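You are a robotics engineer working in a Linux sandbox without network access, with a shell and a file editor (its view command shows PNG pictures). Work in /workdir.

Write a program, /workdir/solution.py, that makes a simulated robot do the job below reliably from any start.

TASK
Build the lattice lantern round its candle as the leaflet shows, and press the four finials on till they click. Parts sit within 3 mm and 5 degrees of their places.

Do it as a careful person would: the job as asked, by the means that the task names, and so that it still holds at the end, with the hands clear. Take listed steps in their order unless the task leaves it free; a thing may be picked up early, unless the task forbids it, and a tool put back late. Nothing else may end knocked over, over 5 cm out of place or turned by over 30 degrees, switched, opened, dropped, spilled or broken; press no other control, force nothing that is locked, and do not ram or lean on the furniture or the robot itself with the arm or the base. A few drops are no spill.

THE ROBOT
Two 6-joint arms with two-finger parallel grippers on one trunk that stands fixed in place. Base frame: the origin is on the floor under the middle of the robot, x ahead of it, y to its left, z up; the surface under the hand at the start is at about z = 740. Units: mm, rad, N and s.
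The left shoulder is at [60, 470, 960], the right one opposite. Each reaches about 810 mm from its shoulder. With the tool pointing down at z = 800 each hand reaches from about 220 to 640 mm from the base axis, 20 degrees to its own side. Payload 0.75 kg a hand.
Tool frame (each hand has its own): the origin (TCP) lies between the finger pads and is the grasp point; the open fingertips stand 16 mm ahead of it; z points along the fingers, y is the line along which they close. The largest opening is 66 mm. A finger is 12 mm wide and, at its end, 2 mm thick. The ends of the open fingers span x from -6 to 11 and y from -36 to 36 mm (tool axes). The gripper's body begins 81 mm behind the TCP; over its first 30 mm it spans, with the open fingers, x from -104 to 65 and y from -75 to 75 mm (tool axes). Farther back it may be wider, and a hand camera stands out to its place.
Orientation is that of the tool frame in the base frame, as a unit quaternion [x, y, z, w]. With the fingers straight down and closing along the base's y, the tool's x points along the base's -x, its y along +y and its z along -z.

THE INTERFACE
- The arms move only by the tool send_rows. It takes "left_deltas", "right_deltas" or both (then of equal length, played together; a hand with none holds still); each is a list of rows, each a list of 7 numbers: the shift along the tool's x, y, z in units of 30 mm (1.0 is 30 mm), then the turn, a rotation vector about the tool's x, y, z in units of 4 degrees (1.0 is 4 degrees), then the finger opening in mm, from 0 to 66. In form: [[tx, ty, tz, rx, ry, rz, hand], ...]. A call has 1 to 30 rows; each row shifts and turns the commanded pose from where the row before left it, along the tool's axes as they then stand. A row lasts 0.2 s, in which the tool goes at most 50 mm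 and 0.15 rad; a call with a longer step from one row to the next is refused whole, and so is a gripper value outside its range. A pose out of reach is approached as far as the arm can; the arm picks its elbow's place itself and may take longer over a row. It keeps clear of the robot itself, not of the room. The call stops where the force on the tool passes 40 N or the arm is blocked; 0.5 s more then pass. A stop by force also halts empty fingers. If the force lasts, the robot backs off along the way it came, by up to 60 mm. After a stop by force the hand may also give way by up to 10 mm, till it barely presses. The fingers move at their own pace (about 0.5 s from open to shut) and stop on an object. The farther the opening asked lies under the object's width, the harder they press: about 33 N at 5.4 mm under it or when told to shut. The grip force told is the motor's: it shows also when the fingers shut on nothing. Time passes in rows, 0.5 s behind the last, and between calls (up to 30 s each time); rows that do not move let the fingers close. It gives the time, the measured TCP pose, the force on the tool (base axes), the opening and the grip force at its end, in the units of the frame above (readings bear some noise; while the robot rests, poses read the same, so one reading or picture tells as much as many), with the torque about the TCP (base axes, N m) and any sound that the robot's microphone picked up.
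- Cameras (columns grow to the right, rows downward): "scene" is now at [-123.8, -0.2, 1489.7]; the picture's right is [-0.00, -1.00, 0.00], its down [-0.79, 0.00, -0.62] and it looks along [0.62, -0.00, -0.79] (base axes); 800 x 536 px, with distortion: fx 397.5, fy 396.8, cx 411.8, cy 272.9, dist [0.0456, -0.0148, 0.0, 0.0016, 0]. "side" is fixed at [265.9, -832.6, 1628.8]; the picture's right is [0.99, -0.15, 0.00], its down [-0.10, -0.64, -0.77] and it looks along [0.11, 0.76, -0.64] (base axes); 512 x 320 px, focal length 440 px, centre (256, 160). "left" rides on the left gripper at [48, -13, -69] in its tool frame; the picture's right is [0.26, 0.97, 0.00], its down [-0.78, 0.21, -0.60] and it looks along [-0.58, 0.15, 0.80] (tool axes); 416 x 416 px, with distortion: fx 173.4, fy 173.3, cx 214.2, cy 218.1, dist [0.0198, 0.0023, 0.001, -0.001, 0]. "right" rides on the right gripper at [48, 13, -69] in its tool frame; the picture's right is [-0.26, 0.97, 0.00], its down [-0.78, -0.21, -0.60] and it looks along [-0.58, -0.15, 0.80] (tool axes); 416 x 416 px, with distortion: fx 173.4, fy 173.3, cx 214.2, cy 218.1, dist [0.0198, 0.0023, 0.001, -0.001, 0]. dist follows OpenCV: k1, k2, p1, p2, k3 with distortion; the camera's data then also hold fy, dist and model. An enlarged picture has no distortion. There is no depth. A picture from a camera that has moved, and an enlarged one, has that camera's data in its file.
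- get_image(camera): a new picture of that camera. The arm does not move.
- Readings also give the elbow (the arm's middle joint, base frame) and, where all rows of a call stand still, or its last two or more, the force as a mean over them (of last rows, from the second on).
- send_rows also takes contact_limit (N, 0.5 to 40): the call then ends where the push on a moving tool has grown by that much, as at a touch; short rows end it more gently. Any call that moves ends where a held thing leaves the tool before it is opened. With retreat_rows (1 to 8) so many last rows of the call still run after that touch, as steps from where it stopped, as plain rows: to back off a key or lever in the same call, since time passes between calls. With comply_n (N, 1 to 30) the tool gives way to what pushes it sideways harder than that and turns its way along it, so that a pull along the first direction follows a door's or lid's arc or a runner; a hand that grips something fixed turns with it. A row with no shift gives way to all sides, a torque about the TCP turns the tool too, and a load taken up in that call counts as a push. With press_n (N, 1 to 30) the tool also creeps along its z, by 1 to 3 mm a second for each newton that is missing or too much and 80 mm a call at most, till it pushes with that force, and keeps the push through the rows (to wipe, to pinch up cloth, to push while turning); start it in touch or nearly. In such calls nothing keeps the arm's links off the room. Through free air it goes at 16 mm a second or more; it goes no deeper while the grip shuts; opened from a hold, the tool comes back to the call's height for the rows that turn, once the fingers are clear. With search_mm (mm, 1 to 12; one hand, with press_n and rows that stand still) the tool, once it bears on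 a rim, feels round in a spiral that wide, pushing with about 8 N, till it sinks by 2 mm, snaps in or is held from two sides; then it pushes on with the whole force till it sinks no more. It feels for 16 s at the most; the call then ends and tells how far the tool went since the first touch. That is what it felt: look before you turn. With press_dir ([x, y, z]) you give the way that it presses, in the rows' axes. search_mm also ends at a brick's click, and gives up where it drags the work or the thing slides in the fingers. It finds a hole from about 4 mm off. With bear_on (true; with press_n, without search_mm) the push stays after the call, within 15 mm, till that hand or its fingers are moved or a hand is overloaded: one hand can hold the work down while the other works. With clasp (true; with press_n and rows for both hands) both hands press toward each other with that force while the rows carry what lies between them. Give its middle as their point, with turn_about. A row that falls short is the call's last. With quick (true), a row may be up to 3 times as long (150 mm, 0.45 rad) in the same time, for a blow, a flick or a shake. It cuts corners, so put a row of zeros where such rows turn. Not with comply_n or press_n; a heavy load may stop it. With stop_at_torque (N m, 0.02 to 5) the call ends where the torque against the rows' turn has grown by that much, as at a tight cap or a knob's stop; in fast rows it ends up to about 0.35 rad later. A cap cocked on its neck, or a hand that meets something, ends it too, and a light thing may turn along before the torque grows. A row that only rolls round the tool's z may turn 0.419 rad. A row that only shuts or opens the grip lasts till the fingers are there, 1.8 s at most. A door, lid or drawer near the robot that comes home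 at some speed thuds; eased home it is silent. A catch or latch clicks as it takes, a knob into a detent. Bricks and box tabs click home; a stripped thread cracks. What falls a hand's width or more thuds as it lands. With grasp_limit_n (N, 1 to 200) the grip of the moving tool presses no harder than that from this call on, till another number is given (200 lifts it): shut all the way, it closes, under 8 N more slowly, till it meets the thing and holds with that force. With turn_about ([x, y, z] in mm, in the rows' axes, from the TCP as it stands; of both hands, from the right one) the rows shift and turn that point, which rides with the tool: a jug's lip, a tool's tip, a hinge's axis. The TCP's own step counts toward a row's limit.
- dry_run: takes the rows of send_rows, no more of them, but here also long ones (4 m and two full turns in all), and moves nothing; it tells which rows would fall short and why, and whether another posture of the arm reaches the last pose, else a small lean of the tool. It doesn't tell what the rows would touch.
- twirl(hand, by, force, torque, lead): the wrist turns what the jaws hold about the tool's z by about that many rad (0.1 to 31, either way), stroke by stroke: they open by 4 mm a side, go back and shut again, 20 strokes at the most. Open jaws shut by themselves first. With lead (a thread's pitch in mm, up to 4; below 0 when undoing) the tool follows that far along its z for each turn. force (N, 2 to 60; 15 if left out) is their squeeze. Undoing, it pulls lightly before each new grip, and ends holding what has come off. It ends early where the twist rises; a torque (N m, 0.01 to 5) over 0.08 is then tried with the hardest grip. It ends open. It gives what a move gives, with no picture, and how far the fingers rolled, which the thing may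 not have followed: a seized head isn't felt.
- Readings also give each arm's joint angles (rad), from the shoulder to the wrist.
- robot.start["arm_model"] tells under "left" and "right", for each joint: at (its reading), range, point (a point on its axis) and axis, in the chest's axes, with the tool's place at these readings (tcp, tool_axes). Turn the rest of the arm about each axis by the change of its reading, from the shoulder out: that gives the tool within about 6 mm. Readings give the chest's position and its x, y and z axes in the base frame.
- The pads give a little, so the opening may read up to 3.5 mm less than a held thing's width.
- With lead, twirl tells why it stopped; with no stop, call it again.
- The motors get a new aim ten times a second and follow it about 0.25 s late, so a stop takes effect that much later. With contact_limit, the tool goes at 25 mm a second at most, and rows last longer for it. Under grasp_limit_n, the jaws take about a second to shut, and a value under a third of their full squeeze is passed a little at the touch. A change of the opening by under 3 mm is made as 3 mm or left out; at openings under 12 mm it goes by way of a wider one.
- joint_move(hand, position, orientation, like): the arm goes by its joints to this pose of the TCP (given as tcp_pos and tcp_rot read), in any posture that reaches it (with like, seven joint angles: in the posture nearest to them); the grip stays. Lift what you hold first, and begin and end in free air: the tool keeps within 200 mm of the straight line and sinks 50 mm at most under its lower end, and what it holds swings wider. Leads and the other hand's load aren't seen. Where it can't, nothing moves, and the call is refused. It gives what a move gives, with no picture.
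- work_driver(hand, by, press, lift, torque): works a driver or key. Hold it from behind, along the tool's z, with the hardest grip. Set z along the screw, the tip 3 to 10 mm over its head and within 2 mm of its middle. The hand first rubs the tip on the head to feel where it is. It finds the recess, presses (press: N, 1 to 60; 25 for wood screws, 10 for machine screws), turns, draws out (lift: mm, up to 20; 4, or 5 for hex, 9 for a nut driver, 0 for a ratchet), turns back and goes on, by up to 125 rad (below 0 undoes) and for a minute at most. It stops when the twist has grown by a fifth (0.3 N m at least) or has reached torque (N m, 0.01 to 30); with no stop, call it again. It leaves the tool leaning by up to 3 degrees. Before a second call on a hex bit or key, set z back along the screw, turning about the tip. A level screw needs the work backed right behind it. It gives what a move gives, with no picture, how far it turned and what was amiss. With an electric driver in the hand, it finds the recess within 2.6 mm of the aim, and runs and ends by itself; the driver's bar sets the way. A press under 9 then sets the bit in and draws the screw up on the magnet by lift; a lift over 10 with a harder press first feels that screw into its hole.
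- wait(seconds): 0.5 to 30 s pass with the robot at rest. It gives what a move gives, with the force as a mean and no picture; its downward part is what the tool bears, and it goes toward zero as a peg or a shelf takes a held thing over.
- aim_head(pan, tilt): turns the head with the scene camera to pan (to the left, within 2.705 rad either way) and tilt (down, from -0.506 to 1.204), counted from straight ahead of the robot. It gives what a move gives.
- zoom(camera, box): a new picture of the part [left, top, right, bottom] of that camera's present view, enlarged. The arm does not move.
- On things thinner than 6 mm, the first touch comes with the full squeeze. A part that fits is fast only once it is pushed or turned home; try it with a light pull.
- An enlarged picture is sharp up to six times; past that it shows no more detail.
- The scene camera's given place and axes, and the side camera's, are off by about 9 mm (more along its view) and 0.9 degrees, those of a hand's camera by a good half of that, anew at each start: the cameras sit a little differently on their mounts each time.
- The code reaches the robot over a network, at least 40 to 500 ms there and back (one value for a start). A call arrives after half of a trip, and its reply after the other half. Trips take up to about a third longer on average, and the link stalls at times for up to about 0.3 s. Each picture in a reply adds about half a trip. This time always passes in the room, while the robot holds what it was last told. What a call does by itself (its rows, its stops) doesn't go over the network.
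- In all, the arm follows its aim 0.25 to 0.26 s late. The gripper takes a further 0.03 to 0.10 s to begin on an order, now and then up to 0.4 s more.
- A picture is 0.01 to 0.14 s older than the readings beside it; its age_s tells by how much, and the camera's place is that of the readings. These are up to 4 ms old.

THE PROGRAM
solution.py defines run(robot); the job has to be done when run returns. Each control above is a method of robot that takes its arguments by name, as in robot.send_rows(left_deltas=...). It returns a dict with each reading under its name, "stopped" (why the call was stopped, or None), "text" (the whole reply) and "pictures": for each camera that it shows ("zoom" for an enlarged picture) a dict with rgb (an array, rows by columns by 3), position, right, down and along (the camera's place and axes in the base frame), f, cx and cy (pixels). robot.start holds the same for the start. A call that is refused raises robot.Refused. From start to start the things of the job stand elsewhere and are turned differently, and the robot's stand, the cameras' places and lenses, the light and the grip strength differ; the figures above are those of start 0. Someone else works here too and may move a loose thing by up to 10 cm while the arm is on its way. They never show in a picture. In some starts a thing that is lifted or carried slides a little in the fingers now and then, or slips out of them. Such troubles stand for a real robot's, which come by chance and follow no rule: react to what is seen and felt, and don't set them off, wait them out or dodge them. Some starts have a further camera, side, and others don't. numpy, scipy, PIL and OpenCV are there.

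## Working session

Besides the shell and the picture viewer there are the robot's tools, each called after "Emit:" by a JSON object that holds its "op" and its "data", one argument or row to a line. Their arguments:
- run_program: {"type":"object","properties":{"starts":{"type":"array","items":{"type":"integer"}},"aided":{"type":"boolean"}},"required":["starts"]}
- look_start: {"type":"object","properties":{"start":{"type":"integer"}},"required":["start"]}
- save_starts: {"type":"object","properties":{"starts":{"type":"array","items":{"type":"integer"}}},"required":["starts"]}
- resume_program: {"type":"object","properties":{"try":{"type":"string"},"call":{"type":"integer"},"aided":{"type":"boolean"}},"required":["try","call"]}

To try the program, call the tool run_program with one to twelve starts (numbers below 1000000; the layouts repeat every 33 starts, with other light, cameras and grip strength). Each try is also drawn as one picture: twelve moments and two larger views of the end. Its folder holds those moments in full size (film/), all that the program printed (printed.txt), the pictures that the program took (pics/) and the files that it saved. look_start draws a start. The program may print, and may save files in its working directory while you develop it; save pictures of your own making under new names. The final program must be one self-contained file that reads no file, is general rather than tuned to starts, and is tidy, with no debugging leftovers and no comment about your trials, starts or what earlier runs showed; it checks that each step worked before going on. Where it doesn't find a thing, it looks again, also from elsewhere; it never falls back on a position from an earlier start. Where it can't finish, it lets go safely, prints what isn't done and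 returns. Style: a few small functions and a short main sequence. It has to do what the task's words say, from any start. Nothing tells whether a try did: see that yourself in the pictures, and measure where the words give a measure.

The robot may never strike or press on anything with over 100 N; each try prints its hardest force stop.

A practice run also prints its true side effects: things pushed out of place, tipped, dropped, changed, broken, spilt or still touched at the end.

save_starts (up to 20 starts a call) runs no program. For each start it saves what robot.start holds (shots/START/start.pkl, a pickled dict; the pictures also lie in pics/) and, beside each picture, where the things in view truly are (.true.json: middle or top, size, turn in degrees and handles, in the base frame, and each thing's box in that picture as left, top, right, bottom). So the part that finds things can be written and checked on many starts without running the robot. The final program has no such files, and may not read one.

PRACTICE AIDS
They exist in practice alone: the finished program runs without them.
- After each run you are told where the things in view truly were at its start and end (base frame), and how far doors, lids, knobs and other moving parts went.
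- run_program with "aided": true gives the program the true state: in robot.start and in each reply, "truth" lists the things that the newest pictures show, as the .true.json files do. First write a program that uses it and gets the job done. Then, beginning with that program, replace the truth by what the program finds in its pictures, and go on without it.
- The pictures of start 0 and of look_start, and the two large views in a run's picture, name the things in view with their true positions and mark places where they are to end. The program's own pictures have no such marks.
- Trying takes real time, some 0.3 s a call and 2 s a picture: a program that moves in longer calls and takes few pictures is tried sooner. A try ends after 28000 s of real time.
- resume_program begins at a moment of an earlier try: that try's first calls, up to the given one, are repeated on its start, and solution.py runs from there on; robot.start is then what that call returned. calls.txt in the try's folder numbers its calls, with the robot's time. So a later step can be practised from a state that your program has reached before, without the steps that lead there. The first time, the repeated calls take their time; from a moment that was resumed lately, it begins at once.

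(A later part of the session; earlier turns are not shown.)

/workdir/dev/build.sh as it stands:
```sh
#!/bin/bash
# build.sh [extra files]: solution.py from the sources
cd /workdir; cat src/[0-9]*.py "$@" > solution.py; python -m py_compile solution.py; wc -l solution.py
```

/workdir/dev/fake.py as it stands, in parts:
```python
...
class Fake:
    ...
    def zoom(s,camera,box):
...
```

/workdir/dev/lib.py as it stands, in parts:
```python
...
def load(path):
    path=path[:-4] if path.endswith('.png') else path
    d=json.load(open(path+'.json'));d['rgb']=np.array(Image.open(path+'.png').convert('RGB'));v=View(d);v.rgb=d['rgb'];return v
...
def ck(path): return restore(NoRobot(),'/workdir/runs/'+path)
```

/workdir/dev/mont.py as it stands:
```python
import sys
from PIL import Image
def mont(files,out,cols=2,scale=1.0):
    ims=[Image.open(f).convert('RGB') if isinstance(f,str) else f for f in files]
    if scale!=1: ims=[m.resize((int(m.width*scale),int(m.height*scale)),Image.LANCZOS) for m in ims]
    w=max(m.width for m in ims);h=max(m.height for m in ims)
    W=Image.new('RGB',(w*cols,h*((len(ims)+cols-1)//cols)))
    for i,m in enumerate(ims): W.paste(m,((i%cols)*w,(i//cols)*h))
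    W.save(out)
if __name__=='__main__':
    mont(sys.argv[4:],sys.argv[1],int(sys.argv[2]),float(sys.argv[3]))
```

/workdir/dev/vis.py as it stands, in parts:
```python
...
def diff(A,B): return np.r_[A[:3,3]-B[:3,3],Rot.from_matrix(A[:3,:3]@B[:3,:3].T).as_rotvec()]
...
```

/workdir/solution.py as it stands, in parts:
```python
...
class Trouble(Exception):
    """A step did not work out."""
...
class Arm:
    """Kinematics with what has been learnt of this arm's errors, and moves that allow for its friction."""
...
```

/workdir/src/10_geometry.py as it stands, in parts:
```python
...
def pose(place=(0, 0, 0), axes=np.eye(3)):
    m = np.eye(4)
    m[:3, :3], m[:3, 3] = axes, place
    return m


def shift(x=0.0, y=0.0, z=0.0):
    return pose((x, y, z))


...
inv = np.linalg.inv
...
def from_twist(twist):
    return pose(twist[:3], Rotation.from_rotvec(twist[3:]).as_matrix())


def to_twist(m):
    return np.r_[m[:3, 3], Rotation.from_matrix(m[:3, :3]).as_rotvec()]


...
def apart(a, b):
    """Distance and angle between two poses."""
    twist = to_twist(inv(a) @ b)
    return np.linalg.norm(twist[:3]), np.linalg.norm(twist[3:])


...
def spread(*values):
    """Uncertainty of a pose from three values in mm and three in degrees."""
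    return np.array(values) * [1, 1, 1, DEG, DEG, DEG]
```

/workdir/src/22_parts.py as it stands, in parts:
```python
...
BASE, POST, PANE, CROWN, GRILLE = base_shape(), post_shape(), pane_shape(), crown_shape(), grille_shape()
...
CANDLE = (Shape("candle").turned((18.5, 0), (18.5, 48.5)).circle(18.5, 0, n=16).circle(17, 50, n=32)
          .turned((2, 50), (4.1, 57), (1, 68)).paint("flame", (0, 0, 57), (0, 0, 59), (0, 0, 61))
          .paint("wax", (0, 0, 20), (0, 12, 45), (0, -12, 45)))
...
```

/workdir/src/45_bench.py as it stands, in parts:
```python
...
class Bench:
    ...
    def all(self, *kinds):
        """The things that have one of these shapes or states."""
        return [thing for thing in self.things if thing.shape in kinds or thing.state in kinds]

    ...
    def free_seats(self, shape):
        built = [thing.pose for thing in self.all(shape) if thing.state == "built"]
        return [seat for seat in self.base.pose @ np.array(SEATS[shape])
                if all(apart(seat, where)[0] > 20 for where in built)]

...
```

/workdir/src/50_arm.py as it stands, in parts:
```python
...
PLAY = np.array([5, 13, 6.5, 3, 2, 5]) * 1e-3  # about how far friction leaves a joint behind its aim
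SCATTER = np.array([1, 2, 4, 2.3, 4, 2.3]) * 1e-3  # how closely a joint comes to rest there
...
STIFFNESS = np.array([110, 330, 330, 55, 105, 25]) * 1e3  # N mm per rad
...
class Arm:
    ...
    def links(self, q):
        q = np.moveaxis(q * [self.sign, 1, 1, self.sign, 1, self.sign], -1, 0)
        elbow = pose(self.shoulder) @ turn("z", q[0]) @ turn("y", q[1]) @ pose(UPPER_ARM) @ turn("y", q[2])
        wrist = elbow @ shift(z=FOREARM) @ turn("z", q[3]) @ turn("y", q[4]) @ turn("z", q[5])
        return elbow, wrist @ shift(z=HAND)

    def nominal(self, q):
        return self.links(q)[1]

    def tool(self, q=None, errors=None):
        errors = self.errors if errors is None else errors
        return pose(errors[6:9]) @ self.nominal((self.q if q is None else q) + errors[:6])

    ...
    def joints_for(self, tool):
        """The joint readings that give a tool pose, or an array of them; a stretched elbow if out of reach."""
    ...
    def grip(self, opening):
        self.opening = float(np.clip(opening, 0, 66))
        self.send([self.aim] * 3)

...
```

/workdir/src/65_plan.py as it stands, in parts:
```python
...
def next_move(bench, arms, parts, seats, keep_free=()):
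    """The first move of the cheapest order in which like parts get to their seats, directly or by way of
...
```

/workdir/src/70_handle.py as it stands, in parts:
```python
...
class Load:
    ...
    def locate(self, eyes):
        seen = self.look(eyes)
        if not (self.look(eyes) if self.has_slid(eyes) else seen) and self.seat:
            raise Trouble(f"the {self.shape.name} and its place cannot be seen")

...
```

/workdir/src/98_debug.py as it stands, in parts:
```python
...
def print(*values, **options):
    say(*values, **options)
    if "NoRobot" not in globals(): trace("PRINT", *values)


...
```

```bash
cd /workdir; python dev/mont.py pics/a.png 2 0.8 runs/028_start139/s027_sight.jpg runs/028_start139/s074_sight.jpg runs/028_start162/s044_sight.jpg runs/028_start162/s054_sight.jpg; sed -n 198,212p runs/028_start139/calls.txt
```

```text
198 569.3 s zoom
199 569.9 s zoom
200 570.5 s zoom
201 572.9 s send_rows
202 577.9 s send_rows
203 578.1 s zoom
204 580.2 s send_rows
205 583.9 s send_rows
206 586.8 s send_rows
207 588.4 s send_rows
208 589.7 s send_rows
209 592.4 s send_rows
210 597.4 s send_rows
211 597.6 s zoom
212 597.9 s zoom
```

View /workdir/pics/a.png

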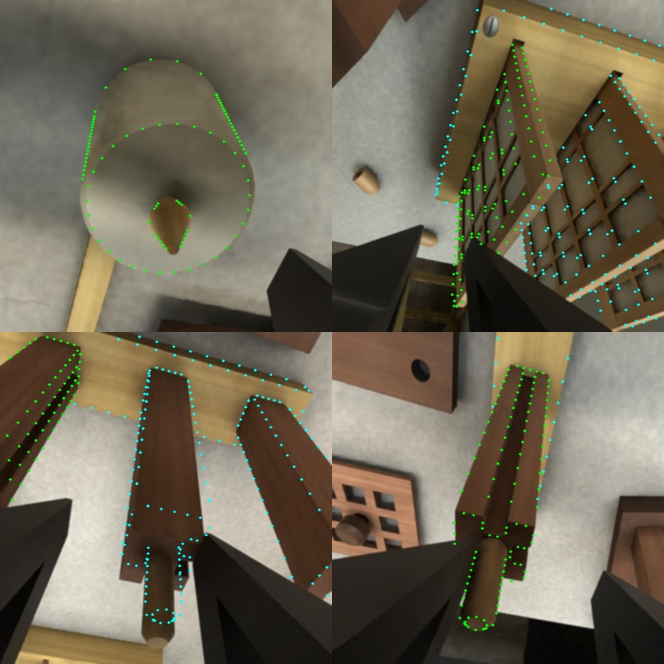

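```bash
cd /workdir; ls runs/028_start139/pics | head -5; ls runs/028_start139/pics | wc -l; ls runs/028_start139/pics | sed -n 95,125p | tr '\n' ' '; cat > dev/y2.py <<'E'
from lib import *
def go(run,c,shape,call):
    b,arms=ck(f'{run}/ck{c}.pkl')
    parts=[t for t in b.all(shape) if t.state!='built']
    m=next_move(b,arms,parts,b.free_seats(shape))
    a=m.arm
    fs=sorted(glob.glob(f'/workdir/runs/{run}/pics/*zoom.json'))
    print(fs[:2])
    return b,arms,m
b,arms,m=go('028_start139',200,CANDLE,203)
print(m.arm.q,m.arm.aim,m.arm.play)
E
cd dev; python y2.py
```

```text
000_left.json
000_left.png
000_right.json
000_right.png
000_scene.json
698
1014_zoom.json 1014_zoom.png 1018_zoom.json 1018_zoom.png 101_zoom.json 101_zoom.png 1021_zoom.json 1021_zoom.png 1034_zoom.json 1034_zoom.png 1035_zoom.json 1035_zoom.png 1036_zoom.json 1036_zoom.png 1040_zoom.json 1040_zoom.png 1052_zoom.json 1052_zoom.png 1053_zoom.json 1053_zoom.png 1054_zoom.json 1054_zoom.png 1055_zoom.json 1055_zoom.png 1063_zoom.json 1063_zoom.png 1064_zoom.json 1064_zoom.png 1071_zoom.json 1071_zoom.png 1072_zoom.json plan candle 0.18 0 0 0.18 left 0.0
['/workdir/runs/028_start139/pics/011_zoom.json', '/workdir/runs/028_start139/pics/012_zoom.json']
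[-0.4  -0.58  2.04  0.07  1.67 -0.31] [-0.41 -0.59  2.04  0.05  1.67 -0.32] [0.01 0.01 0.01 0.   0.   0.01]
```

```bash
cd /workdir; cat > dev/y2.py <<'E'
from lib import *
np.set_printoptions(precision=4)
def go(run,c,shape,call):
    b,arms=ck(f'{run}/ck{c}.pkl')
    parts=[t for t in b.all(shape) if t.state!='built']
    m=next_move(b,arms,parts,b.free_seats(shape))
    a=m.arm
    v=load(f'/workdir/runs/{run}/pics/{call:03d}_zoom')
    want=m.thing.pose@m.grip@shift(z=-40)
    q0=a.q.copy();qw=a.joints_for(want)
    print('start',q0,'aim-q',a.aim-a.q,'play',a.play)
    a.q=qw.copy()
    for _ in range(4): a.locate(v.pose@inv(a.mount),0.5)
    print('want',qw,'\ngot-want',a.q-qw, 'tool',to_twist(inv(want)@a.tool())/spread(1,1,1,1,1,1))
go('028_start139',200,CANDLE,203)
go('028_start139',447,PANE,450)
go('028_start162',329,POST,332)
go('028_start162',383,POST,386)
go('028_start162',458,POST,462)
go('028_start162',287,POST,290)
E
cd dev; python y2.py
```

```text
plan candle 0.18 0 0 0.18 left 0.0
start [-0.4045 -0.5792  2.0368  0.0704  1.6673 -0.3123] aim-q [-0.0063 -0.0117  0.0056 -0.0252  0.0018 -0.0071] play [0.0064 0.0118 0.0066 0.0044 0.002  0.0072]
want [0.3392 0.3521 1.9433 0.0419 0.822  0.4294] 
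got-want [ 0.6205  0.2791 -0.4689 -0.0202  0.1948  1.9339] tool [  87.0375 -264.7181    8.3428   -0.2111   -1.0209  -74.6621]
plan pane 2.91 0 1 0.69 left 24.0Traceback (most recent call last):
  File "/workdir/dev/y2.py", line 16, in <module>
    go('028_start139',447,PANE,450)
    ~~^^^^^^^^^^^^^^^^^^^^^^^^^^^^^
  File "/workdir/dev/y2.py", line 8, in go
    v=load(f'/workdir/runs/{run}/pics/{call:03d}_zoom')
  File "/workdir/dev/lib.py", line 10, in load
    d=json.load(open(path+'.json'));d['rgb']=np.array(Image.open(path+'.png').convert('RGB'));v=View(d);v.rgb=d['rgb'];return v
                ~~~~^^^^^^^^^^^^^^
FileNotFoundError: [Errno 2] No such file or directory: '/workdir/runs/028_start139/pics/450_zoom.json'
```

```bash
cd /workdir; ls runs/028_start139/pics | grep json | sort -n | awk -F_ '$1>190 && $1<215 || $1>440 && $1<460' | tr '\n' ' '; echo; sed -n 444,456p runs/028_start139/calls.txt;  ls runs/028_start162/pics | grep json | sort -n | awk -F_ '$1>284 && $1<295 || $1>326 && $1<338|| $1>380 && $1<390 || $1>455' | tr '\n' ' '
```

```text
200_zoom.json 201_zoom.json 202_zoom.json 203_zoom.json 212_zoom.json 213_zoom.json 214_zoom.json 451_zoom.json 452_zoom.json 453_zoom.json 454_zoom.json 
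444 1175.6 s zoom
445 1176.0 s zoom
446 1176.5 s zoom
447 1177.0 s zoom
448 1180.7 s send_rows
449 1187.5 s send_rows
450 1194.2 s send_rows
451 1194.5 s zoom
452 1196.6 s send_rows
453 1199.6 s send_rows
454 1201.1 s send_rows
455 1202.5 s send_rows
456 1205.2 s send_rows
287_zoom.json 288_zoom.json 289_zoom.json 292_zoom.json 331_zoom.json 332_zoom.json 333_zoom.json 337_zoom.json 389_zoom.json 465_zoom.json 466_zoom.json 467_zoom.json 468_zoom.json 476_zoom.json 477_zoom.json 478_zoom.json 479_zoom.json 486_zoom.json 487_zoom.json 488_zoom.json 489_zoom.json 500_zoom.json 501_zoom.json 509_zoom.json 510_zoom.json 511_zoom.json 515_zoom.json 
```

```bash
cd /workdir; cat > dev/y2.py <<'E'
from lib import *
np.set_printoptions(precision=4)
def go(run,c,shape):
    b,arms=ck(f'{run}/ck{c}.pkl')
    parts=[t for t in b.all(shape) if t.state!='built']
    m=next_move(b,arms,parts,b.free_seats(shape))
    a=m.arm
    want=m.thing.pose@m.grip@shift(z=-40)
    q0=a.q.copy();qw=a.joints_for(want)
    cam=(a.nominal(qw)@a.mount)[:3,3]
    fs=sorted(glob.glob(f'/workdir/runs/{run}/pics/*_zoom.json'),key=lambda f:int(os.path.basename(f).split('_')[0]))
    ds=[(np.linalg.norm(np.array(json.load(open(f))['position'])-cam),f) for f in fs if int(os.path.basename(f).split('_')[0])>c]
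    d,f=next(x for x in ds if x[0]<45)
    print(f,d)
    v=load(f[:-5])
    print('start',q0,'aim-q',a.aim-a.q,'play',a.play)
    a.q=qw.copy()
    for _ in range(4): a.locate(v.pose@inv(a.mount),0.5)
    print('want',qw,'\ngot-want',a.q-qw, 'tool',to_twist(inv(want)@a.tool())/spread(1,1,1,1,1,1))
go('028_start139',200,CANDLE)
go('028_start139',447,PANE)
go('028_start162',329,POST)
go('028_start162',383,POST)
go('028_start162',458,POST)
go('028_start162',287,POST)
E
cd dev; python y2.py
```

```text
plan candle 0.18 0 0 0.18 left 0.0
/workdir/runs/028_start139/pics/243_zoom.json 7.188614010165306
start [-0.4045 -0.5792  2.0368  0.0704  1.6673 -0.3123] aim-q [-0.0063 -0.0117  0.0056 -0.0252  0.0018 -0.0071] play [0.0064 0.0118 0.0066 0.0044 0.002  0.0072]
want [0.3392 0.3521 1.9433 0.0419 0.822  0.4294] 
got-want [ 0.0081  0.012  -0.0244  0.015   0.0126 -0.0047] tool [-3.2897 -6.9834 -0.8548  0.6039  0.2347  0.172 ]
plan pane 2.91 0 1 0.69 left 24.0
/workdir/runs/028_start139/pics/504_zoom.json 19.273010839580234
start [-0.4002 -0.5655  2.0455  0.075   1.6619 -0.3038] aim-q [-0.0058  0.0113 -0.0138 -0.0148 -0.0018  0.0342] play [0.0059 0.0114 0.0072 0.0054 0.0019 0.0056]
want [ 0.9188  0.7987  0.9141  0.3203  1.0776 -0.6518] 
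got-want [ 0.0351 -0.0055  0.0294 -0.0135 -0.0048 -0.0027] tool [ -1.8576 -19.8695   9.0411   0.8579   1.3409   2.031 ]
plan post 0.21 1 2 0.0 left 10.0
/workdir/runs/028_start162/pics/380_zoom.json 10.321204621445409
start [-0.4783 -0.5729  2.04    0.0769  1.6594 -0.473 ] aim-q [-0.0066 -0.0139  0.0057 -0.0098  0.0026  0.0325] play [0.0067 0.014  0.0068 0.0034 0.002  0.0088]
want [ 0.5524  0.6404  1.1149  0.1996  1.2794 -1.0533] 
got-want [ 0.0183  0.0102 -0.0014  0.0028  0.0081 -0.0081] tool [-6.5688 -7.5503  6.3613  1.0807  0.369   1.3802]
plan post 0.21 0 0 0.16 left 15.0
/workdir/runs/028_start162/pics/438_zoom.json 22.787419919629336
start [-0.4807 -0.5644  2.0346  0.0769  1.6559 -0.4659] aim-q [-0.0066 -0.0142  0.0065 -0.025   0.0043  0.0376] play [0.0067 0.0143 0.0077 0.0042 0.0021 0.0083]
want [ 0.6108  0.7856  0.8676  0.1967  1.6849 -2.5265] 
got-want [ 0.041   0.0035 -0.0039 -0.0011  0.0028 -0.0007] tool [-12.546   15.9884   4.1601   0.7409  -0.0828   2.2994]
plan post 2.08 0 2 0.05 left 15.0Traceback (most recent call last):
  File "/workdir/dev/y2.py", line 24, in <module>
    go('028_start162',458,POST)
    ~~^^^^^^^^^^^^^^^^^^^^^^^^^
  File "/workdir/dev/y2.py", line 13, in go
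    d,f=next(x for x in ds if x[0]<45)
        ~~~~^^^^^^^^^^^^^^^^^^^^^^^^^^
StopIteration
```

```bash
cd /workdir; cp -r src src_028; cp solution.py solution_028.py; cat > dev/logaim.py <<'E'


_send, _follow, LOG = Arm.send, Arm.follow, []
def send(self, aims):
    entry = dict(side=self.side, before=self.aim.copy(), aims=np.array(aims), q0=self.q.copy(), load=self.load.shape.name if self.load else None, kind=getattr(self, 'kind', None), play=self.play.copy())
    LOG.append(entry)
    try:
        _send(self, aims)
    finally:
        entry.update(q=self.q.copy(), stopped=self.reply['stopped'], force=self.reply[self.side + '_force'], text=self.reply['text'][:300])
        if len(LOG) % 10 == 0: pickle.dump(LOG, open('aims.pkl', 'wb'))
def follow(self, path, speed=30.0, free=True):
    self.kind = ('free' if free else 'touch', np.array(path)[-1].copy())
    try:
        _follow(self, path, speed, free)
    finally:
        self.kind = None
Arm.send, Arm.follow = send, follow
E
cat > dev/short.py <<'E'
_assemble = assemble
def assemble(bench, arms, shape):
    if shape is PANE: raise Trouble("short")
    _assemble(bench, arms, shape)
E
echo "RESUME = None" > dev/resume.py; dev/build.sh dev/ck.py dev/resume.py dev/logaim.py dev/short.py
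```

```text
1840 solution.py
```

Emit:
{"op": "run_program", "data": {
  "starts": [162,139,157]
}}

```text
start 162: the program ran to its end; ended at 1397 s after 509 calls; force stops 0; side effects: none; picture: runs/029_start162/film.png
truly, at the start (base frame, mm): lantern base middle [527.0, 16.0, 754.0], turned -180.0 degrees; brass candle socket middle [393.0, -14.0, 751.0], turned -125.0 degrees; battery candle middle [304.0, -311.0, 774.0], turned 177.0 degrees; grooved post middle [391.0, 145.0, 830.0], turned -90.0 degrees; grooved post middle [447.0, 145.0, 830.0], turned -90.0 degrees; grooved post middle [503.0, 145.0, 830.0], turned -90.0 degrees; grooved post middle [559.0, 145.0, 830.0], turned -90.0 degrees; lattice pane middle [394.0, -180.0, 810.0], turned -90.0 degrees; lattice pane middle [448.0, -180.0, 810.0], turned -90.0 degrees; lattice pane middle [502.0, -180.0, 810.0], turned -90.0 degrees; lattice pane middle [556.0, -180.0, 810.0], turned -90.0 degrees; crown frame middle [501.0, 251.0, 755.0], turned 88.0 degrees; lattice grille middle [295.0, 64.0, 757.0], turned 11.0 degrees; finial middle [630.0, -85.0, 749.0], turned 150.0 degrees; finial middle [326.0, -52.0, 749.0], turned 167.0 degrees; finial middle [618.0, -182.0, 749.0], turned -134.0 degrees
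truly, at the end (base frame, mm): lantern base middle [332.0, -18.0, 754.0], turned -166.0 degrees; brass candle socket middle [332.0, -18.0, 773.0], turned -110.0 degrees; battery candle middle [332.0, -19.0, 800.0], turned -93.0 degrees; grooved post middle [397.0, -58.0, 832.0], turned 104.0 degrees; grooved post middle [293.0, -83.0, 832.0], turned 13.0 degrees; grooved post middle [267.0, 21.0, 832.0], turned -77.0 degrees; grooved post middle [372.0, 47.0, 832.0], turned -166.0 degrees; lattice pane middle [394.0, -180.0, 810.0], turned -90.0 degrees; lattice pane middle [448.0, -180.0, 810.0], turned -90.0 degrees; lattice pane middle [502.0, -180.0, 810.0], turned -90.0 degrees; lattice pane middle [556.0, -180.0, 810.0], turned -90.0 degrees; crown frame middle [501.0, 251.0, 755.0], turned 88.0 degrees; lattice grille middle [285.0, 159.0, 758.0], turned 14.0 degrees; finial middle [630.0, -85.0, 749.0], turned 150.0 degrees; finial middle [407.0, -308.0, 749.0], turned -1.0 degrees; finial middle [618.0, -182.0, 749.0], turned -134.0 degrees
Handling the grille: the grille is not where it was.
Handling the base: stopped in row 13 (left hand): the held thing left the tool; the commanded pose is now the measured one.
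Handling the post: the left hand is held back.
Handling the post: the post is not where it was.
Stopped: short. Not done: pane, crown, finial, grille.

start 139: the program ran to its end; ended at 1146 s after 425 calls; force stops 1, the hardest at 41 N; side effects: none; picture: runs/029_start139/film.png
truly, at the start (base frame, mm): lantern base middle [464.0, 102.0, 754.0], turned 96.0 degrees; brass candle socket middle [298.0, 25.0, 751.0], turned 45.0 degrees; battery candle middle [425.0, 334.0, 774.0], turned 117.0 degrees; grooved post middle [391.0, 245.0, 830.0], turned -90.0 degrees; grooved post middle [447.0, 245.0, 830.0], turned -90.0 degrees; grooved post middle [503.0, 245.0, 830.0], turned -90.0 degrees; grooved post middle [559.0, 245.0, 830.0], turned -90.0 degrees; lattice pane middle [394.0, -80.0, 810.0], turned -90.0 degrees; lattice pane middle [448.0, -80.0, 810.0], turned -90.0 degrees; lattice pane middle [502.0, -80.0, 810.0], turned -90.0 degrees; lattice pane middle [556.0, -80.0, 810.0], turned -90.0 degrees; crown frame middle [550.0, 424.0, 754.0], turned 91.0 degrees; lattice grille middle [355.0, 470.0, 758.0], turned -101.0 degrees; finial middle [617.0, -79.0, 749.0], turned -142.0 degrees; finial middle [311.0, -59.0, 749.0], turned -99.0 degrees; finial middle [512.0, -174.0, 749.0], turned 52.0 degrees
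truly, at the end (base frame, mm): lantern base middle [337.0, 64.0, 754.0], turned 135.0 degrees; brass candle socket middle [337.0, 64.0, 773.0], turned 118.0 degrees; battery candle middle [338.0, 65.0, 800.0], turned -93.0 degrees; grooved post middle [337.0, -12.0, 832.0], turned 44.0 degrees; grooved post middle [414.0, 64.0, 832.0], turned 135.0 degrees; grooved post middle [337.0, 141.0, 832.0], turned -135.0 degrees; grooved post middle [261.0, 65.0, 832.0], turned -44.0 degrees; lattice pane middle [395.0, -80.0, 811.0], turned -90.0 degrees; lattice pane middle [448.0, -80.0, 810.0], turned -90.0 degrees; lattice pane middle [502.0, -80.0, 810.0], turned -90.0 degrees; lattice pane middle [556.0, -80.0, 810.0], turned -90.0 degrees; crown frame middle [550.0, 424.0, 754.0], turned 91.0 degrees; lattice grille middle [355.0, 470.0, 758.0], turned -101.0 degrees; finial middle [617.0, -79.0, 749.0], turned -142.0 degrees; finial middle [313.0, -155.0, 749.0], turned 53.0 degrees; finial middle [512.0, -174.0, 749.0], turned 52.0 degrees
Handling the candle: stopped in row 11 (left hand): the force on the tool passed its limit at 41 N (the readings are from after the stop); the commanded pose is now the measured one.
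Stopped: short. Not done: pane, crown, finial, grille.

start 157: the program ran to its end; ended at 1566 s after 520 calls; force stops 2, the hardest at 46 N; side effects: none; picture: runs/029_start157/film.png
truly, at the start (base frame, mm): lantern base middle [522.0, -5.0, 754.0], turned -99.0 degrees; brass candle socket middle [386.0, 4.0, 751.0], turned 6.0 degrees; battery candle middle [291.0, -170.0, 774.0], turned -109.0 degrees; grooved post middle [391.0, 145.0, 830.0], turned -90.0 degrees; grooved post middle [447.0, 145.0, 830.0], turned -90.0 degrees; grooved post middle [503.0, 145.0, 830.0], turned -90.0 degrees; grooved post middle [559.0, 145.0, 830.0], turned -90.0 degrees; lattice pane middle [394.0, -180.0, 810.0], turned -90.0 degrees; lattice pane middle [448.0, -180.0, 810.0], turned -90.0 degrees; lattice pane middle [502.0, -180.0, 810.0], turned -90.0 degrees; lattice pane middle [556.0, -180.0, 810.0], turned -90.0 degrees; crown frame middle [478.0, 267.0, 755.0], turned -13.0 degrees; lattice grille middle [321.0, 280.0, 757.0], turned 89.0 degrees; finial middle [320.0, -14.0, 749.0], turned -31.0 degrees; finial middle [506.0, -314.0, 749.0], turned -145.0 degrees; finial middle [621.0, -338.0, 749.0], turned 160.0 degrees
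truly, at the end (base frame, mm): lantern base middle [339.0, -18.0, 754.0], turned -73.0 degrees; brass candle socket middle [339.0, -18.0, 773.0], turned 83.0 degrees; battery candle middle [339.0, -19.0, 800.0], turned -107.0 degrees; grooved post middle [406.0, -53.0, 832.0], turned 108.0 degrees; grooved post middle [272.0, 18.0, 832.0], turned -73.0 degrees; grooved post middle [375.0, 50.0, 832.0], turned -163.0 degrees; grooved post middle [303.0, -85.0, 832.0], turned 17.0 degrees; lattice pane middle [394.0, -180.0, 810.0], turned -90.0 degrees; lattice pane middle [448.0, -180.0, 810.0], turned -90.0 degrees; lattice pane middle [502.0, -180.0, 810.0], turned -90.0 degrees; lattice pane middle [556.0, -180.0, 810.0], turned -90.0 degrees; crown frame middle [478.0, 267.0, 755.0], turned -13.0 degrees; lattice grille middle [321.0, 280.0, 757.0], turned 89.0 degrees; finial middle [304.0, -255.0, 749.0], turned 1.0 degrees; finial middle [506.0, -314.0, 749.0], turned -145.0 degrees; finial middle [621.0, -338.0, 749.0], turned 160.0 degrees
Handling the finial: the finial is not where it was.
Handling the post: the left hand is held back.
Handling the post: the post is not where it was.
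Handling the post: stopped in row 13 (left hand): the force on the tool passed its limit at 40 N (the readings are from after the stop); the commanded pose is now the measured one.
Handling the post: stopped in row 12 (left hand): the force on the tool passed its limit at 46 N (the readings are from after the stop); the commanded pose is now the measured one.
Stopped: short. Not done: pane, crown, finial, grille.
```

```bash
cd /workdir; cat > dev/z1.py <<'E'
from lib import *
from scipy.optimize import least_squares
np.set_printoptions(precision=1,linewidth=200)
def segments(run):
    L=pickle.load(open(f'/workdir/runs/{run}/aims.pkl','rb'))
    b,arms=ck(sorted(glob.glob(f'/workdir/runs/{run}/ck*.pkl'))[0][len('/workdir/runs/'):])
    for a in arms:
        a.errors[:]=0
        seg=[];C=None
        for e in L:
            if e['side']!=a.side or 'q' not in e: continue
            if C is None: C=a.nominal(e['before'])
            if e['stopped']:
                yield a,seg;seg=[];C=None;continue
            P=a.nominal(np.vstack([e['before'],e['aims']]))
            e['chain']=C@inv(P[0])@P
            C=e['chain'][-1];seg.append(e)
        yield a,seg
if __name__=='__main__':
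  for run in sys.argv[1:]:
    for a,seg in segments(run):
        fr=[e for e in seg if e['kind'] and e['kind'][0]=='free']
        if len(fr)<8: continue
        Q=np.array([e['q'] for e in fr]);Cs=np.array([e['chain'][-1] for e in fr])
        W=np.array([np.sign(e['aims'][-1]-e['aims'][-4]) for e in fr])
        def res(x): return ((Q-a.joints_for(from_twist(x[:6])@Cs)+W*x[6:12]-np.r_[0,x[12:14],0,x[14],0])/SCATTER).ravel()
        r=least_squares(res,np.r_[np.zeros(6),PLAY,0,0,0],loss='soft_l1',x_scale=np.r_[1,1,1,[.002]*12])
        R=res(r.x).reshape(-1,6)*SCATTER*1e3
        print(run,a.side,len(fr),'G',r.x[:3],r.x[3:6]*1e3,'play',r.x[6:12]*1e3,'sag',r.x[12:]*1e3,'rms',R.std(0),'med',np.median(abs(R),0))
        if '-v' in os.environ.get('V',''):
            for e,row,w in zip(fr,R,W): print(row,w,e['q']*10,e['load'],(e['q']-e['q0'])*100)
E
cd dev; python z1.py 029_start162 029_start139 029_start157
```

```text
029_start162 left 20 G [ 14.8 -17.5   4.9] [-17.  -13.3  -2. ] play [4.7 7.2 7.9 1.1 1.1 3.2] sag [13.2  9.4 -0.1] rms [2.1 6.3 5.4 4.3 4.7 4. ] med [0.4 3.4 3.7 2.7 3.6 3.4]
029_start162 left 63 G [ 26.5 -17.7   0.2] [-19.2 -27.8  -5.3] play [ 5.4 10.4  4.5  1.   1.2  2.9] sag [16.7  4.7  5. ] rms [ 5.  15.8  8.5  3.1  5.   3.7] med [1.6 6.4 4.1 2.4 2.7 2.6]
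029_start162 right 77 G [19.  20.6  5.8] [ 18.7 -17.   -2.8] play [4.9 5.6 6.8 1.7 1.2 4.3] sag [10.5  8.9  2.4] rms [ 3.3 10.4  6.2  3.7  4.3  4.7] med [1.9 5.  3.8 2.3 2.2 3.7]
029_start139 left 30 G [ 16.5 -15.3   6.1] [-12.4 -14.3   2.9] play [5.9 2.5 6.  1.8 0.9 4.8] sag [11.3  8.3 -2.7] rms [ 3.  14.1  7.   5.5  4.7  4.6] med [1.7 2.9 3.2 2.6 2.6 3.2]
029_start139 left 58 G [19.7 -3.9 -0.9] [ -2.4 -18.9   1.1] play [4.2 7.5 4.9 2.1 1.  4.2] sag [16.8  8.5  0.4] rms [3.5 7.5 3.7 3.1 3.8 4. ] med [1.8 5.1 2.6 2.2 2.8 3. ]
029_start139 right 28 G [16.5 18.6  3.7] [ 18.7 -17.2   1.4] play [5.5 4.  3.7 1.7 2.3 2.5] sag [9.6 6.3 1. ] rms [4.7 4.3 7.8 4.8 3.1 8.7] med [2.3 2.1 3.5 2.1 1.9 5.4]
029_start157 left 45 G [ 12.9 -17.1   6.2] [-16.1 -12.5   3.3] play [ 5.7 12.5  4.8  0.3  0.9  2.6] sag [15.2  4.   4. ] rms [10.3 20.9  9.   5.6  7.1  4.1] med [2.1 6.8 3.9 2.7 3.2 2.6]
029_start157 left 16 G [ 17.9 -15.2   0.7] [-14.3 -19.1  -3.2] play [ 5.5  8.6  4.3 -0.2 -0.   2.8] sag [12.7 -0.5 10.6] rms [ 3.5 17.1 10.5  2.4  3.6  2.4] med [1.8 7.  3.2 1.6 3.2 2.4]
029_start157 left 41 G [ 19.7 -17.6   7.2] [-16.3 -18.3   1.3] play [5.1 8.6 2.9 2.6 1.7 3.8] sag [17.7 11.7 -4.7] rms [2.5 9.1 5.  2.6 4.2 3.4] med [1.3 3.1 3.1 1.9 2.6 2.1]
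029_start157 right 61 G [16.3 16.   3.7] [ 15.5 -15.8   0.6] play [4.7 9.4 5.  1.9 3.1 1.9] sag [13.9  3.8  4.7] rms [3.6 7.2 6.1 3.8 4.2 5.4] med [1.9 3.7 3.4 2.5 3.2 2.8]
```

```bash
cd /workdir; cat > dev/z2.py <<'E'
from z1 import *
def heights(a,q):
    el,tool=a.links(q)
    return np.stack([el[...,2,3],(el@shift(z=300))[...,2,3],(tool@shift(z=-100))[...,2,3]],-1)
def levers(a,q):
    q=np.asarray(q);h=heights(a,q[...,None,:]+1e-5*np.eye(7,6))
    return (h[...,6:,:]-h[...,:6,:])/1e-5   # (...,6,3)
def lastway(e):
    A=np.vstack([e['before'],e['aims']]);d=np.diff(A,axis=0)
    w=np.zeros(6)
    for j in range(6):
        # backlash simulation of width PLAY
        x=0.
        for s in d[:,j]: x=np.clip(x+s/PLAY[j],-1,1)
        w[j]=x
    return w
if __name__=='__main__':
  for run in sys.argv[1:]:
    for a,seg in segments(run):
        fr=[e for e in seg if e['kind'] and e['kind'][0]=='free' and np.linalg.norm(e['force'])<6]
        if len(fr)<20: continue
        Q=np.array([e['q'] for e in fr]);Cs=np.array([e['chain'][-1] for e in fr])
        W=np.array([lastway(e) for e in fr]);Lv=levers(a,Q)/STIFFNESS[:,None]
        def res(x): return np.r_[((Q-a.joints_for(from_twist(x[:6])@Cs)+W*x[6:12]-Lv@x[12:15])/SCATTER).ravel(),x[12:15]/30]
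        r=least_squares(res,np.r_[np.zeros(6),PLAY,0,0,0],loss='soft_l1',x_scale=np.r_[1,1,1,[.002]*9,1,1,1])
        R=res(r.x)[:-3].reshape(-1,6)*SCATTER*1e3
        print(run,a.side,len(fr),'G',r.x[:3],r.x[3:6]*1e3,'play',r.x[6:12]*1e3,'w',r.x[12:],'rms',R.std(0),'med',np.median(abs(R),0))
        if os.environ.get('V'):
            for e,row,w in zip(fr,R,W): print(row,w,e['q']*10,e['load'],(e['q']-e['q0'])*100)
E
cd dev; python z2.py 029_start162 029_start139 029_start157
```

```text
029_start162 left 52 G [ 26.1 -18.4   2.3] [-20.2 -27.9  -6.7] play [ 6.5 10.5  4.5  1.5  1.6  4.4] w [10.4  2.   6.1] rms [3.3 6.6 4.  3.2 3.4 3.5] med [1.3 3.6 2.8 1.7 2.2 1.9]
029_start162 right 75 G [18.9 21.4  6.6] [ 19.7 -17.4  -2.3] play [6.1 9.1 7.1 2.  1.1 6.1] w [9.5 4.4 4.5] rms [3.  8.3 6.3 3.4 4.6 4.4] med [1.3 3.1 4.1 2.1 2.8 2.7]
029_start139 left 28 G [ 16.8 -14.8   5.5] [-12.2 -14.8   2. ] play [5.9 4.5 6.2 1.4 1.3 6.2] w [-2.1  6.4  4.6] rms [3.5 3.1 3.9 3.4 3.9 4.6] med [1.7 2.2 3.  1.9 2.8 3.2]
029_start139 left 57 G [19.1 -4.6 -0.3] [ -3.1 -18.5   1.2] play [5.2 9.6 5.9 1.4 1.4 5.5] w [10.4  1.1  8. ] rms [3.2 6.  3.7 3.  3.7 3.8] med [1.8 2.5 2.6 2.  2.7 2.4]
029_start139 right 28 G [16.7 18.4  3.9] [ 19.2 -17.8   3.3] play [6.1 8.4 3.5 1.9 1.8 6.5] w [7.6 5.  3.2] rms [4.8 4.2 7.5 4.7 3.3 7. ] med [2.7 2.7 3.9 2.6 2.3 5.8]
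029_start157 left 26 G [ 12.3 -17.5   7.1] [-16.6 -12.1   3. ] play [5.4 8.3 5.6 0.3 0.5 3.2] w [6.7 3.3 4.1] rms [3.7 7.3 6.5 3.2 4.1 4.7] med [2.2 3.9 3.5 1.6 4.3 2. ]
029_start157 left 38 G [ 19.4 -15.4   5.3] [-14.9 -18.5   0.3] play [ 5.8 10.2  4.1  3.2  1.3  5.2] w [14.8  2.6  4. ] rms [2.9 5.9 4.1 2.5 3.4 2.5] med [1.  3.2 2.2 1.2 2.4 1.6]
029_start157 right 58 G [18.1 16.9  4.7] [ 16.9 -18.    3.3] play [ 5.2 11.7  5.8  2.3  3.   3.3] w [11.9  2.5  6. ] rms [3.9 4.8 6.  3.5 4.4 5. ] med [1.7 2.5 3.  2.  3.9 2.6]
```

```bash
cd /workdir; cat > dev/z3.py <<'E'
from z2 import *
WT=np.array([10,3,5.])
def sag(a,q): return (levers(a,q)/STIFFNESS[:,None])@WT
def data():
    out=[]
    for run in ('029_start162','029_start139','029_start157'):
        L=pickle.load(open(f'/workdir/runs/{run}/aims.pkl','rb'))
        b,arms=ck(sorted(glob.glob(f'/workdir/runs/{run}/ck*.pkl'))[0][len('/workdir/runs/'):])
        for a in arms:
            a.errors[:]=0
            es=[e for e in L if e['side']==a.side and 'q' in e]
            for e in es:
                P=a.nominal(np.vstack([e['before'],e['aims'][-1]]));e['d']=inv(P[0])@P[1]
                e['free']=bool(e['kind']) and e['kind'][0]=='free'
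                if e['kind']:
                    e['way']=np.clip((e['aims'][-1]-e['kind'][1])/e['play'],-1,1);e['travel']=np.ptp(np.vstack([e['q0'],e['aims'][:-1]-(e['aims'][-1]-e['kind'][1]),e['kind'][1]]),axis=0) if len(e['aims'])>12 else abs(e['kind'][1]-e['q0'])
                    e['len']=apart(a.nominal(e['q0']),a.nominal(e['kind'][1]))[0]
            out.append((a,es))
    return out
def jac(a,q):
    T=a.nominal(q+1e-5*np.eye(7,6));return np.array([to_twist(t@inv(T[6])) for t in T[:6]]).T/1e-5
class Old:
    def __init__(s,a,use=0,cross=0,allj=0): s.a,s.use,s.cross,s.allj=a,use,cross,allj;s.play=PLAY.copy()
    def reset(s,q): s.aim=q.copy();s.doubt=np.array([np.diag([8e-3,.2*p])**2 for p in PLAY])
    def cmd(s,q): return q-s.use*sag(s.a,q)
    def move(s,d):
        c=s.a.joints_for(s.a.nominal(s.cmd(s.aim))@d);s.aim=c+s.use*sag(s.a,c+s.use*sag(s.a,c))
    def predict(s,e): return s.aim-e['way']*s.play
    def learn(s,e):
        way,travel=e['way'],e['travel']
        for j in range(6):
            known=abs(way[j])>.9 or PLAY[j]<1.7*SCATTER[j]
            if not known and not (s.allj and e['len']>30): continue
            s.doubt[j]+=np.diag([.02*travel[j]+s.cross*e['len']/500+4e-4,.01*PLAY[j]])**2
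            su,ef=e['q'][j]-s.aim[j]+way[j]*s.play[j],np.array([1,-way[j]])
            g=s.doubt[j]@ef/(ef@s.doubt[j]@ef+(SCATTER[j] if known else PLAY[j])**2)
            s.doubt[j]-=np.outer(g,ef@s.doubt[j]);s.aim[j]+=g[0]*su;s.play[j]=np.clip(s.play[j]+g[1]*su,.3*PLAY[j],2.5*PLAY[j])
class Ekf:
    def __init__(s,a,bias=3e-3,tau=.3,qn=1e-3,sc=1.): s.a,s.bias,s.tau,s.qn,s.sc=a,bias,tau,qn,sc;s.play=PLAY.copy();s.b=np.zeros(6);s.P=np.diag(np.r_[np.zeros(6),.2*PLAY,[bias]*6]**2)
    def reset(s,q):
        s.c=q-sag(s.a,q);s.P[:6]=0;s.P[:,:6]=0;s.P[:6,:6]=np.diag(PLAY**2+16e-6);s.b*=0
    def move(s,d):
        c=s.a.joints_for(s.a.nominal(s.c)@d);F=np.eye(18);F[:6,:6]=np.linalg.solve(jac(s.a,c),jac(s.a,s.c))
        far=abs(c-s.c).max();k=np.exp(-far/s.tau);F[12:,12:]*=k;s.b=s.b*k
        s.P=F@s.P@F.T+np.diag(np.r_[[(s.qn*far)**2]*6,(.01*PLAY)**2,[s.bias**2*(1-k*k)]*6]);s.c=c
    def predict(s,e): return s.c+sag(s.a,s.c+sag(s.a,s.c))+s.b-e['way']*s.play
    def learn(s,e):
        way=e['way'];known=(abs(way)>.9)|(PLAY<1.7*SCATTER)
        R=np.diag(np.where(known,SCATTER*s.sc,PLAY if e['len']>30 else 1)**2);H=np.c_[np.eye(6),-np.diag(way),np.eye(6)]
        r=e['q']-s.predict(e);K=s.P@H.T@inv(H@s.P@H.T+R);x=K@r;s.P=s.P-K@H@s.P
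        s.c=s.c+x[:6];s.play=np.clip(s.play+x[6:12],.3*PLAY,2.5*PLAY);s.b=s.b+x[12:]
def score(D,make,name):
    rows=[]
    for a,es in D:
        f=make(a);f.reset(es[0]['q0'])
        for e in es:
            if e['stopped']: f.reset(e['q']);continue
            f.move(e['d'])
            if e['free'] and np.linalg.norm(e['force'])<9:
                p=f.predict(e);d=(a.nominal(p)-a.nominal(e['q']))[:3,3]
                rows.append((e['len'],np.linalg.norm(d),np.hypot(*d[:2]),abs(d[2])));f.learn(e)
    R=np.array(rows);out=name.ljust(28)
    for lo,hi in ((0,6),(6,60),(60,2000)):
        r=R[(R[:,0]>=lo)&(R[:,0]<hi)];out+=f' | n{len(r)} xy med {np.median(r[:,2]):.2f} p90 {np.percentile(r[:,2],90):.1f} max {r[:,2].max():.1f} z {np.median(r[:,3]):.1f} {np.percentile(r[:,3],90):.1f} {r[:,3].max():.1f}'
    print(out)
if __name__=='__main__':
    D=data()
    score(D,lambda a:Old(a),'old')
    score(D,lambda a:Old(a,0,.01,1),'old all')
    score(D,lambda a:Old(a,1),'sag')
    score(D,lambda a:Old(a,1,0,1),'sag all')
    score(D,lambda a:Old(a,1,.005,1),'sag all cross')
    for bias in (1e-3,3e-3):
      for sc in (1,1.5): score(D,lambda a:Ekf(a,bias,sc=sc),f'ekf {bias} {sc}')
E
cd dev; python z3.py
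```

```text
old                          | n144 xy med 0.92 p90 2.0 max 3.1 z 0.8 2.7 4.1 | n97 xy med 1.53 p90 2.9 max 5.0 z 0.9 2.4 14.8 | n183 xy med 3.41 p90 7.1 max 19.1 z 3.4 10.0 16.2
old all                      | n144 xy med 0.81 p90 1.7 max 2.8 z 0.7 2.5 4.0 | n97 xy med 1.15 p90 2.0 max 4.2 z 0.7 2.2 14.8 | n183 xy med 3.09 p90 6.3 max 9.2 z 4.2 10.9 16.8
sag                          | n144 xy med 0.86 p90 1.9 max 3.1 z 0.7 2.9 4.0 | n97 xy med 1.22 p90 2.2 max 3.3 z 0.8 2.3 14.8 | n183 xy med 1.53 p90 3.4 max 5.5 z 1.2 3.4 10.3
sag all                      | n144 xy med 0.85 p90 1.9 max 3.3 z 0.7 3.0 4.3 | n97 xy med 1.22 p90 2.1 max 3.2 z 0.8 2.3 15.0 | n183 xy med 1.50 p90 3.2 max 4.8 z 1.2 3.4 10.2
sag all cross                | n144 xy med 0.83 p90 1.8 max 3.1 z 0.7 2.7 4.1 | n97 xy med 1.07 p90 2.1 max 3.2 z 0.7 2.2 14.9 | n183 xy med 1.55 p90 3.2 max 4.8 z 1.3 3.3 10.0
ekf 0.001 1                  | n144 xy med 0.76 p90 1.7 max 2.6 z 1.1 2.8 4.2 | n97 xy med 0.95 p90 1.9 max 2.7 z 0.7 2.3 13.4 | n183 xy med 1.20 p90 2.5 max 5.0 z 0.9 2.9 11.1
ekf 0.001 1.5                | n144 xy med 0.81 p90 1.9 max 2.9 z 1.2 2.8 4.6 | n97 xy med 0.90 p90 2.0 max 2.9 z 0.8 2.4 13.0 | n183 xy med 1.14 p90 2.5 max 5.7 z 0.9 2.7 11.0
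ekf 0.003 1                  | n144 xy med 0.78 p90 1.5 max 2.3 z 0.9 2.3 4.1 | n97 xy med 0.93 p90 1.8 max 2.4 z 0.7 2.2 13.4 | n183 xy med 1.16 p90 2.3 max 5.7 z 1.0 2.8 10.8
ekf 0.003 1.5                | n144 xy med 0.76 p90 1.6 max 2.6 z 1.0 2.5 4.0 | n97 xy med 0.93 p90 2.0 max 2.7 z 0.7 2.2 13.1 | n183 xy med 1.14 p90 2.5 max 6.1 z 0.9 2.8 10.8
```

```bash
cd /workdir; cat > dev/y3.py <<'E'
from lib import *
b,arms=ck('028_start162/ck458.pkl')
for a in arms: print(a.side,a.q,a.aim-a.q,a.tool()[:3,3])
parts=[t for t in b.all(POST) if t.state!='built']
m=next_move(b,arms,parts,b.free_seats(POST))
print(m.thing.pose[:3,3],m.arm.joints_for(m.thing.pose@m.grip@shift(z=-40)),m.arm.joints_for(m.thing.pose@m.grip))
for n in (509,510,511,515):
    print(n,json.load(open(f'/workdir/runs/028_start162/pics/{n}_zoom.json'))['position'])
E
cd dev; python y3.py; cd ..; wc -l runs/028_start162/calls.txt; head -3 runs/028_start162/calls.txt; grep -h "FORCE" runs/028_*/trace.txt | python3 -c "
import sys,numpy as np
v=np.array([np.linalg.norm(eval(l.split('FORCE')[1])) for l in sys.stdin]);print(len(v),np.histogram(v,[6,7,8,9,10,11,12,14,16,20,50]))"; cat runs/028_*/calls.txt | grep -c send_rows
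```

```text
left [-0.85 -1.02  1.93  0.57  1.52 -0.58] [ 0.01  0.02 -0.   -0.14  0.03  0.15] [ 223.75  488.72 1219.17]
right [-0.4  -0.57  2.03  0.04  1.73 -0.39] [-0.01 -0.01  0.   -0.    0.    0.01] [ 236.39 -541.12 1079.13]
plan post 2.08 0 2 0.05 left 15.0
[565.24 142.7  761.47] [ 0.63  0.72  0.99 -0.12  1.21  0.67] [ 0.62  0.78  1.   -0.12  1.13  0.67]
509 [-123.4, 0.0, 1490.1]
510 [-123.4, 0.0, 1490.1]
511 [-123.4, 0.0, 1490.1]
515 [144.1, 460.6, 1233.3]
463 runs/028_start162/calls.txt
1 6.6 s send_rows
2 13.2 s send_rows
3 19.8 s send_rows
373 (array([200,  78,  25,   9,  13,   8,  15,   6,   6,  13]), array([ 6,  7,  8,  9, 10, 11, 12, 14, 16, 20, 50]))
8094
```

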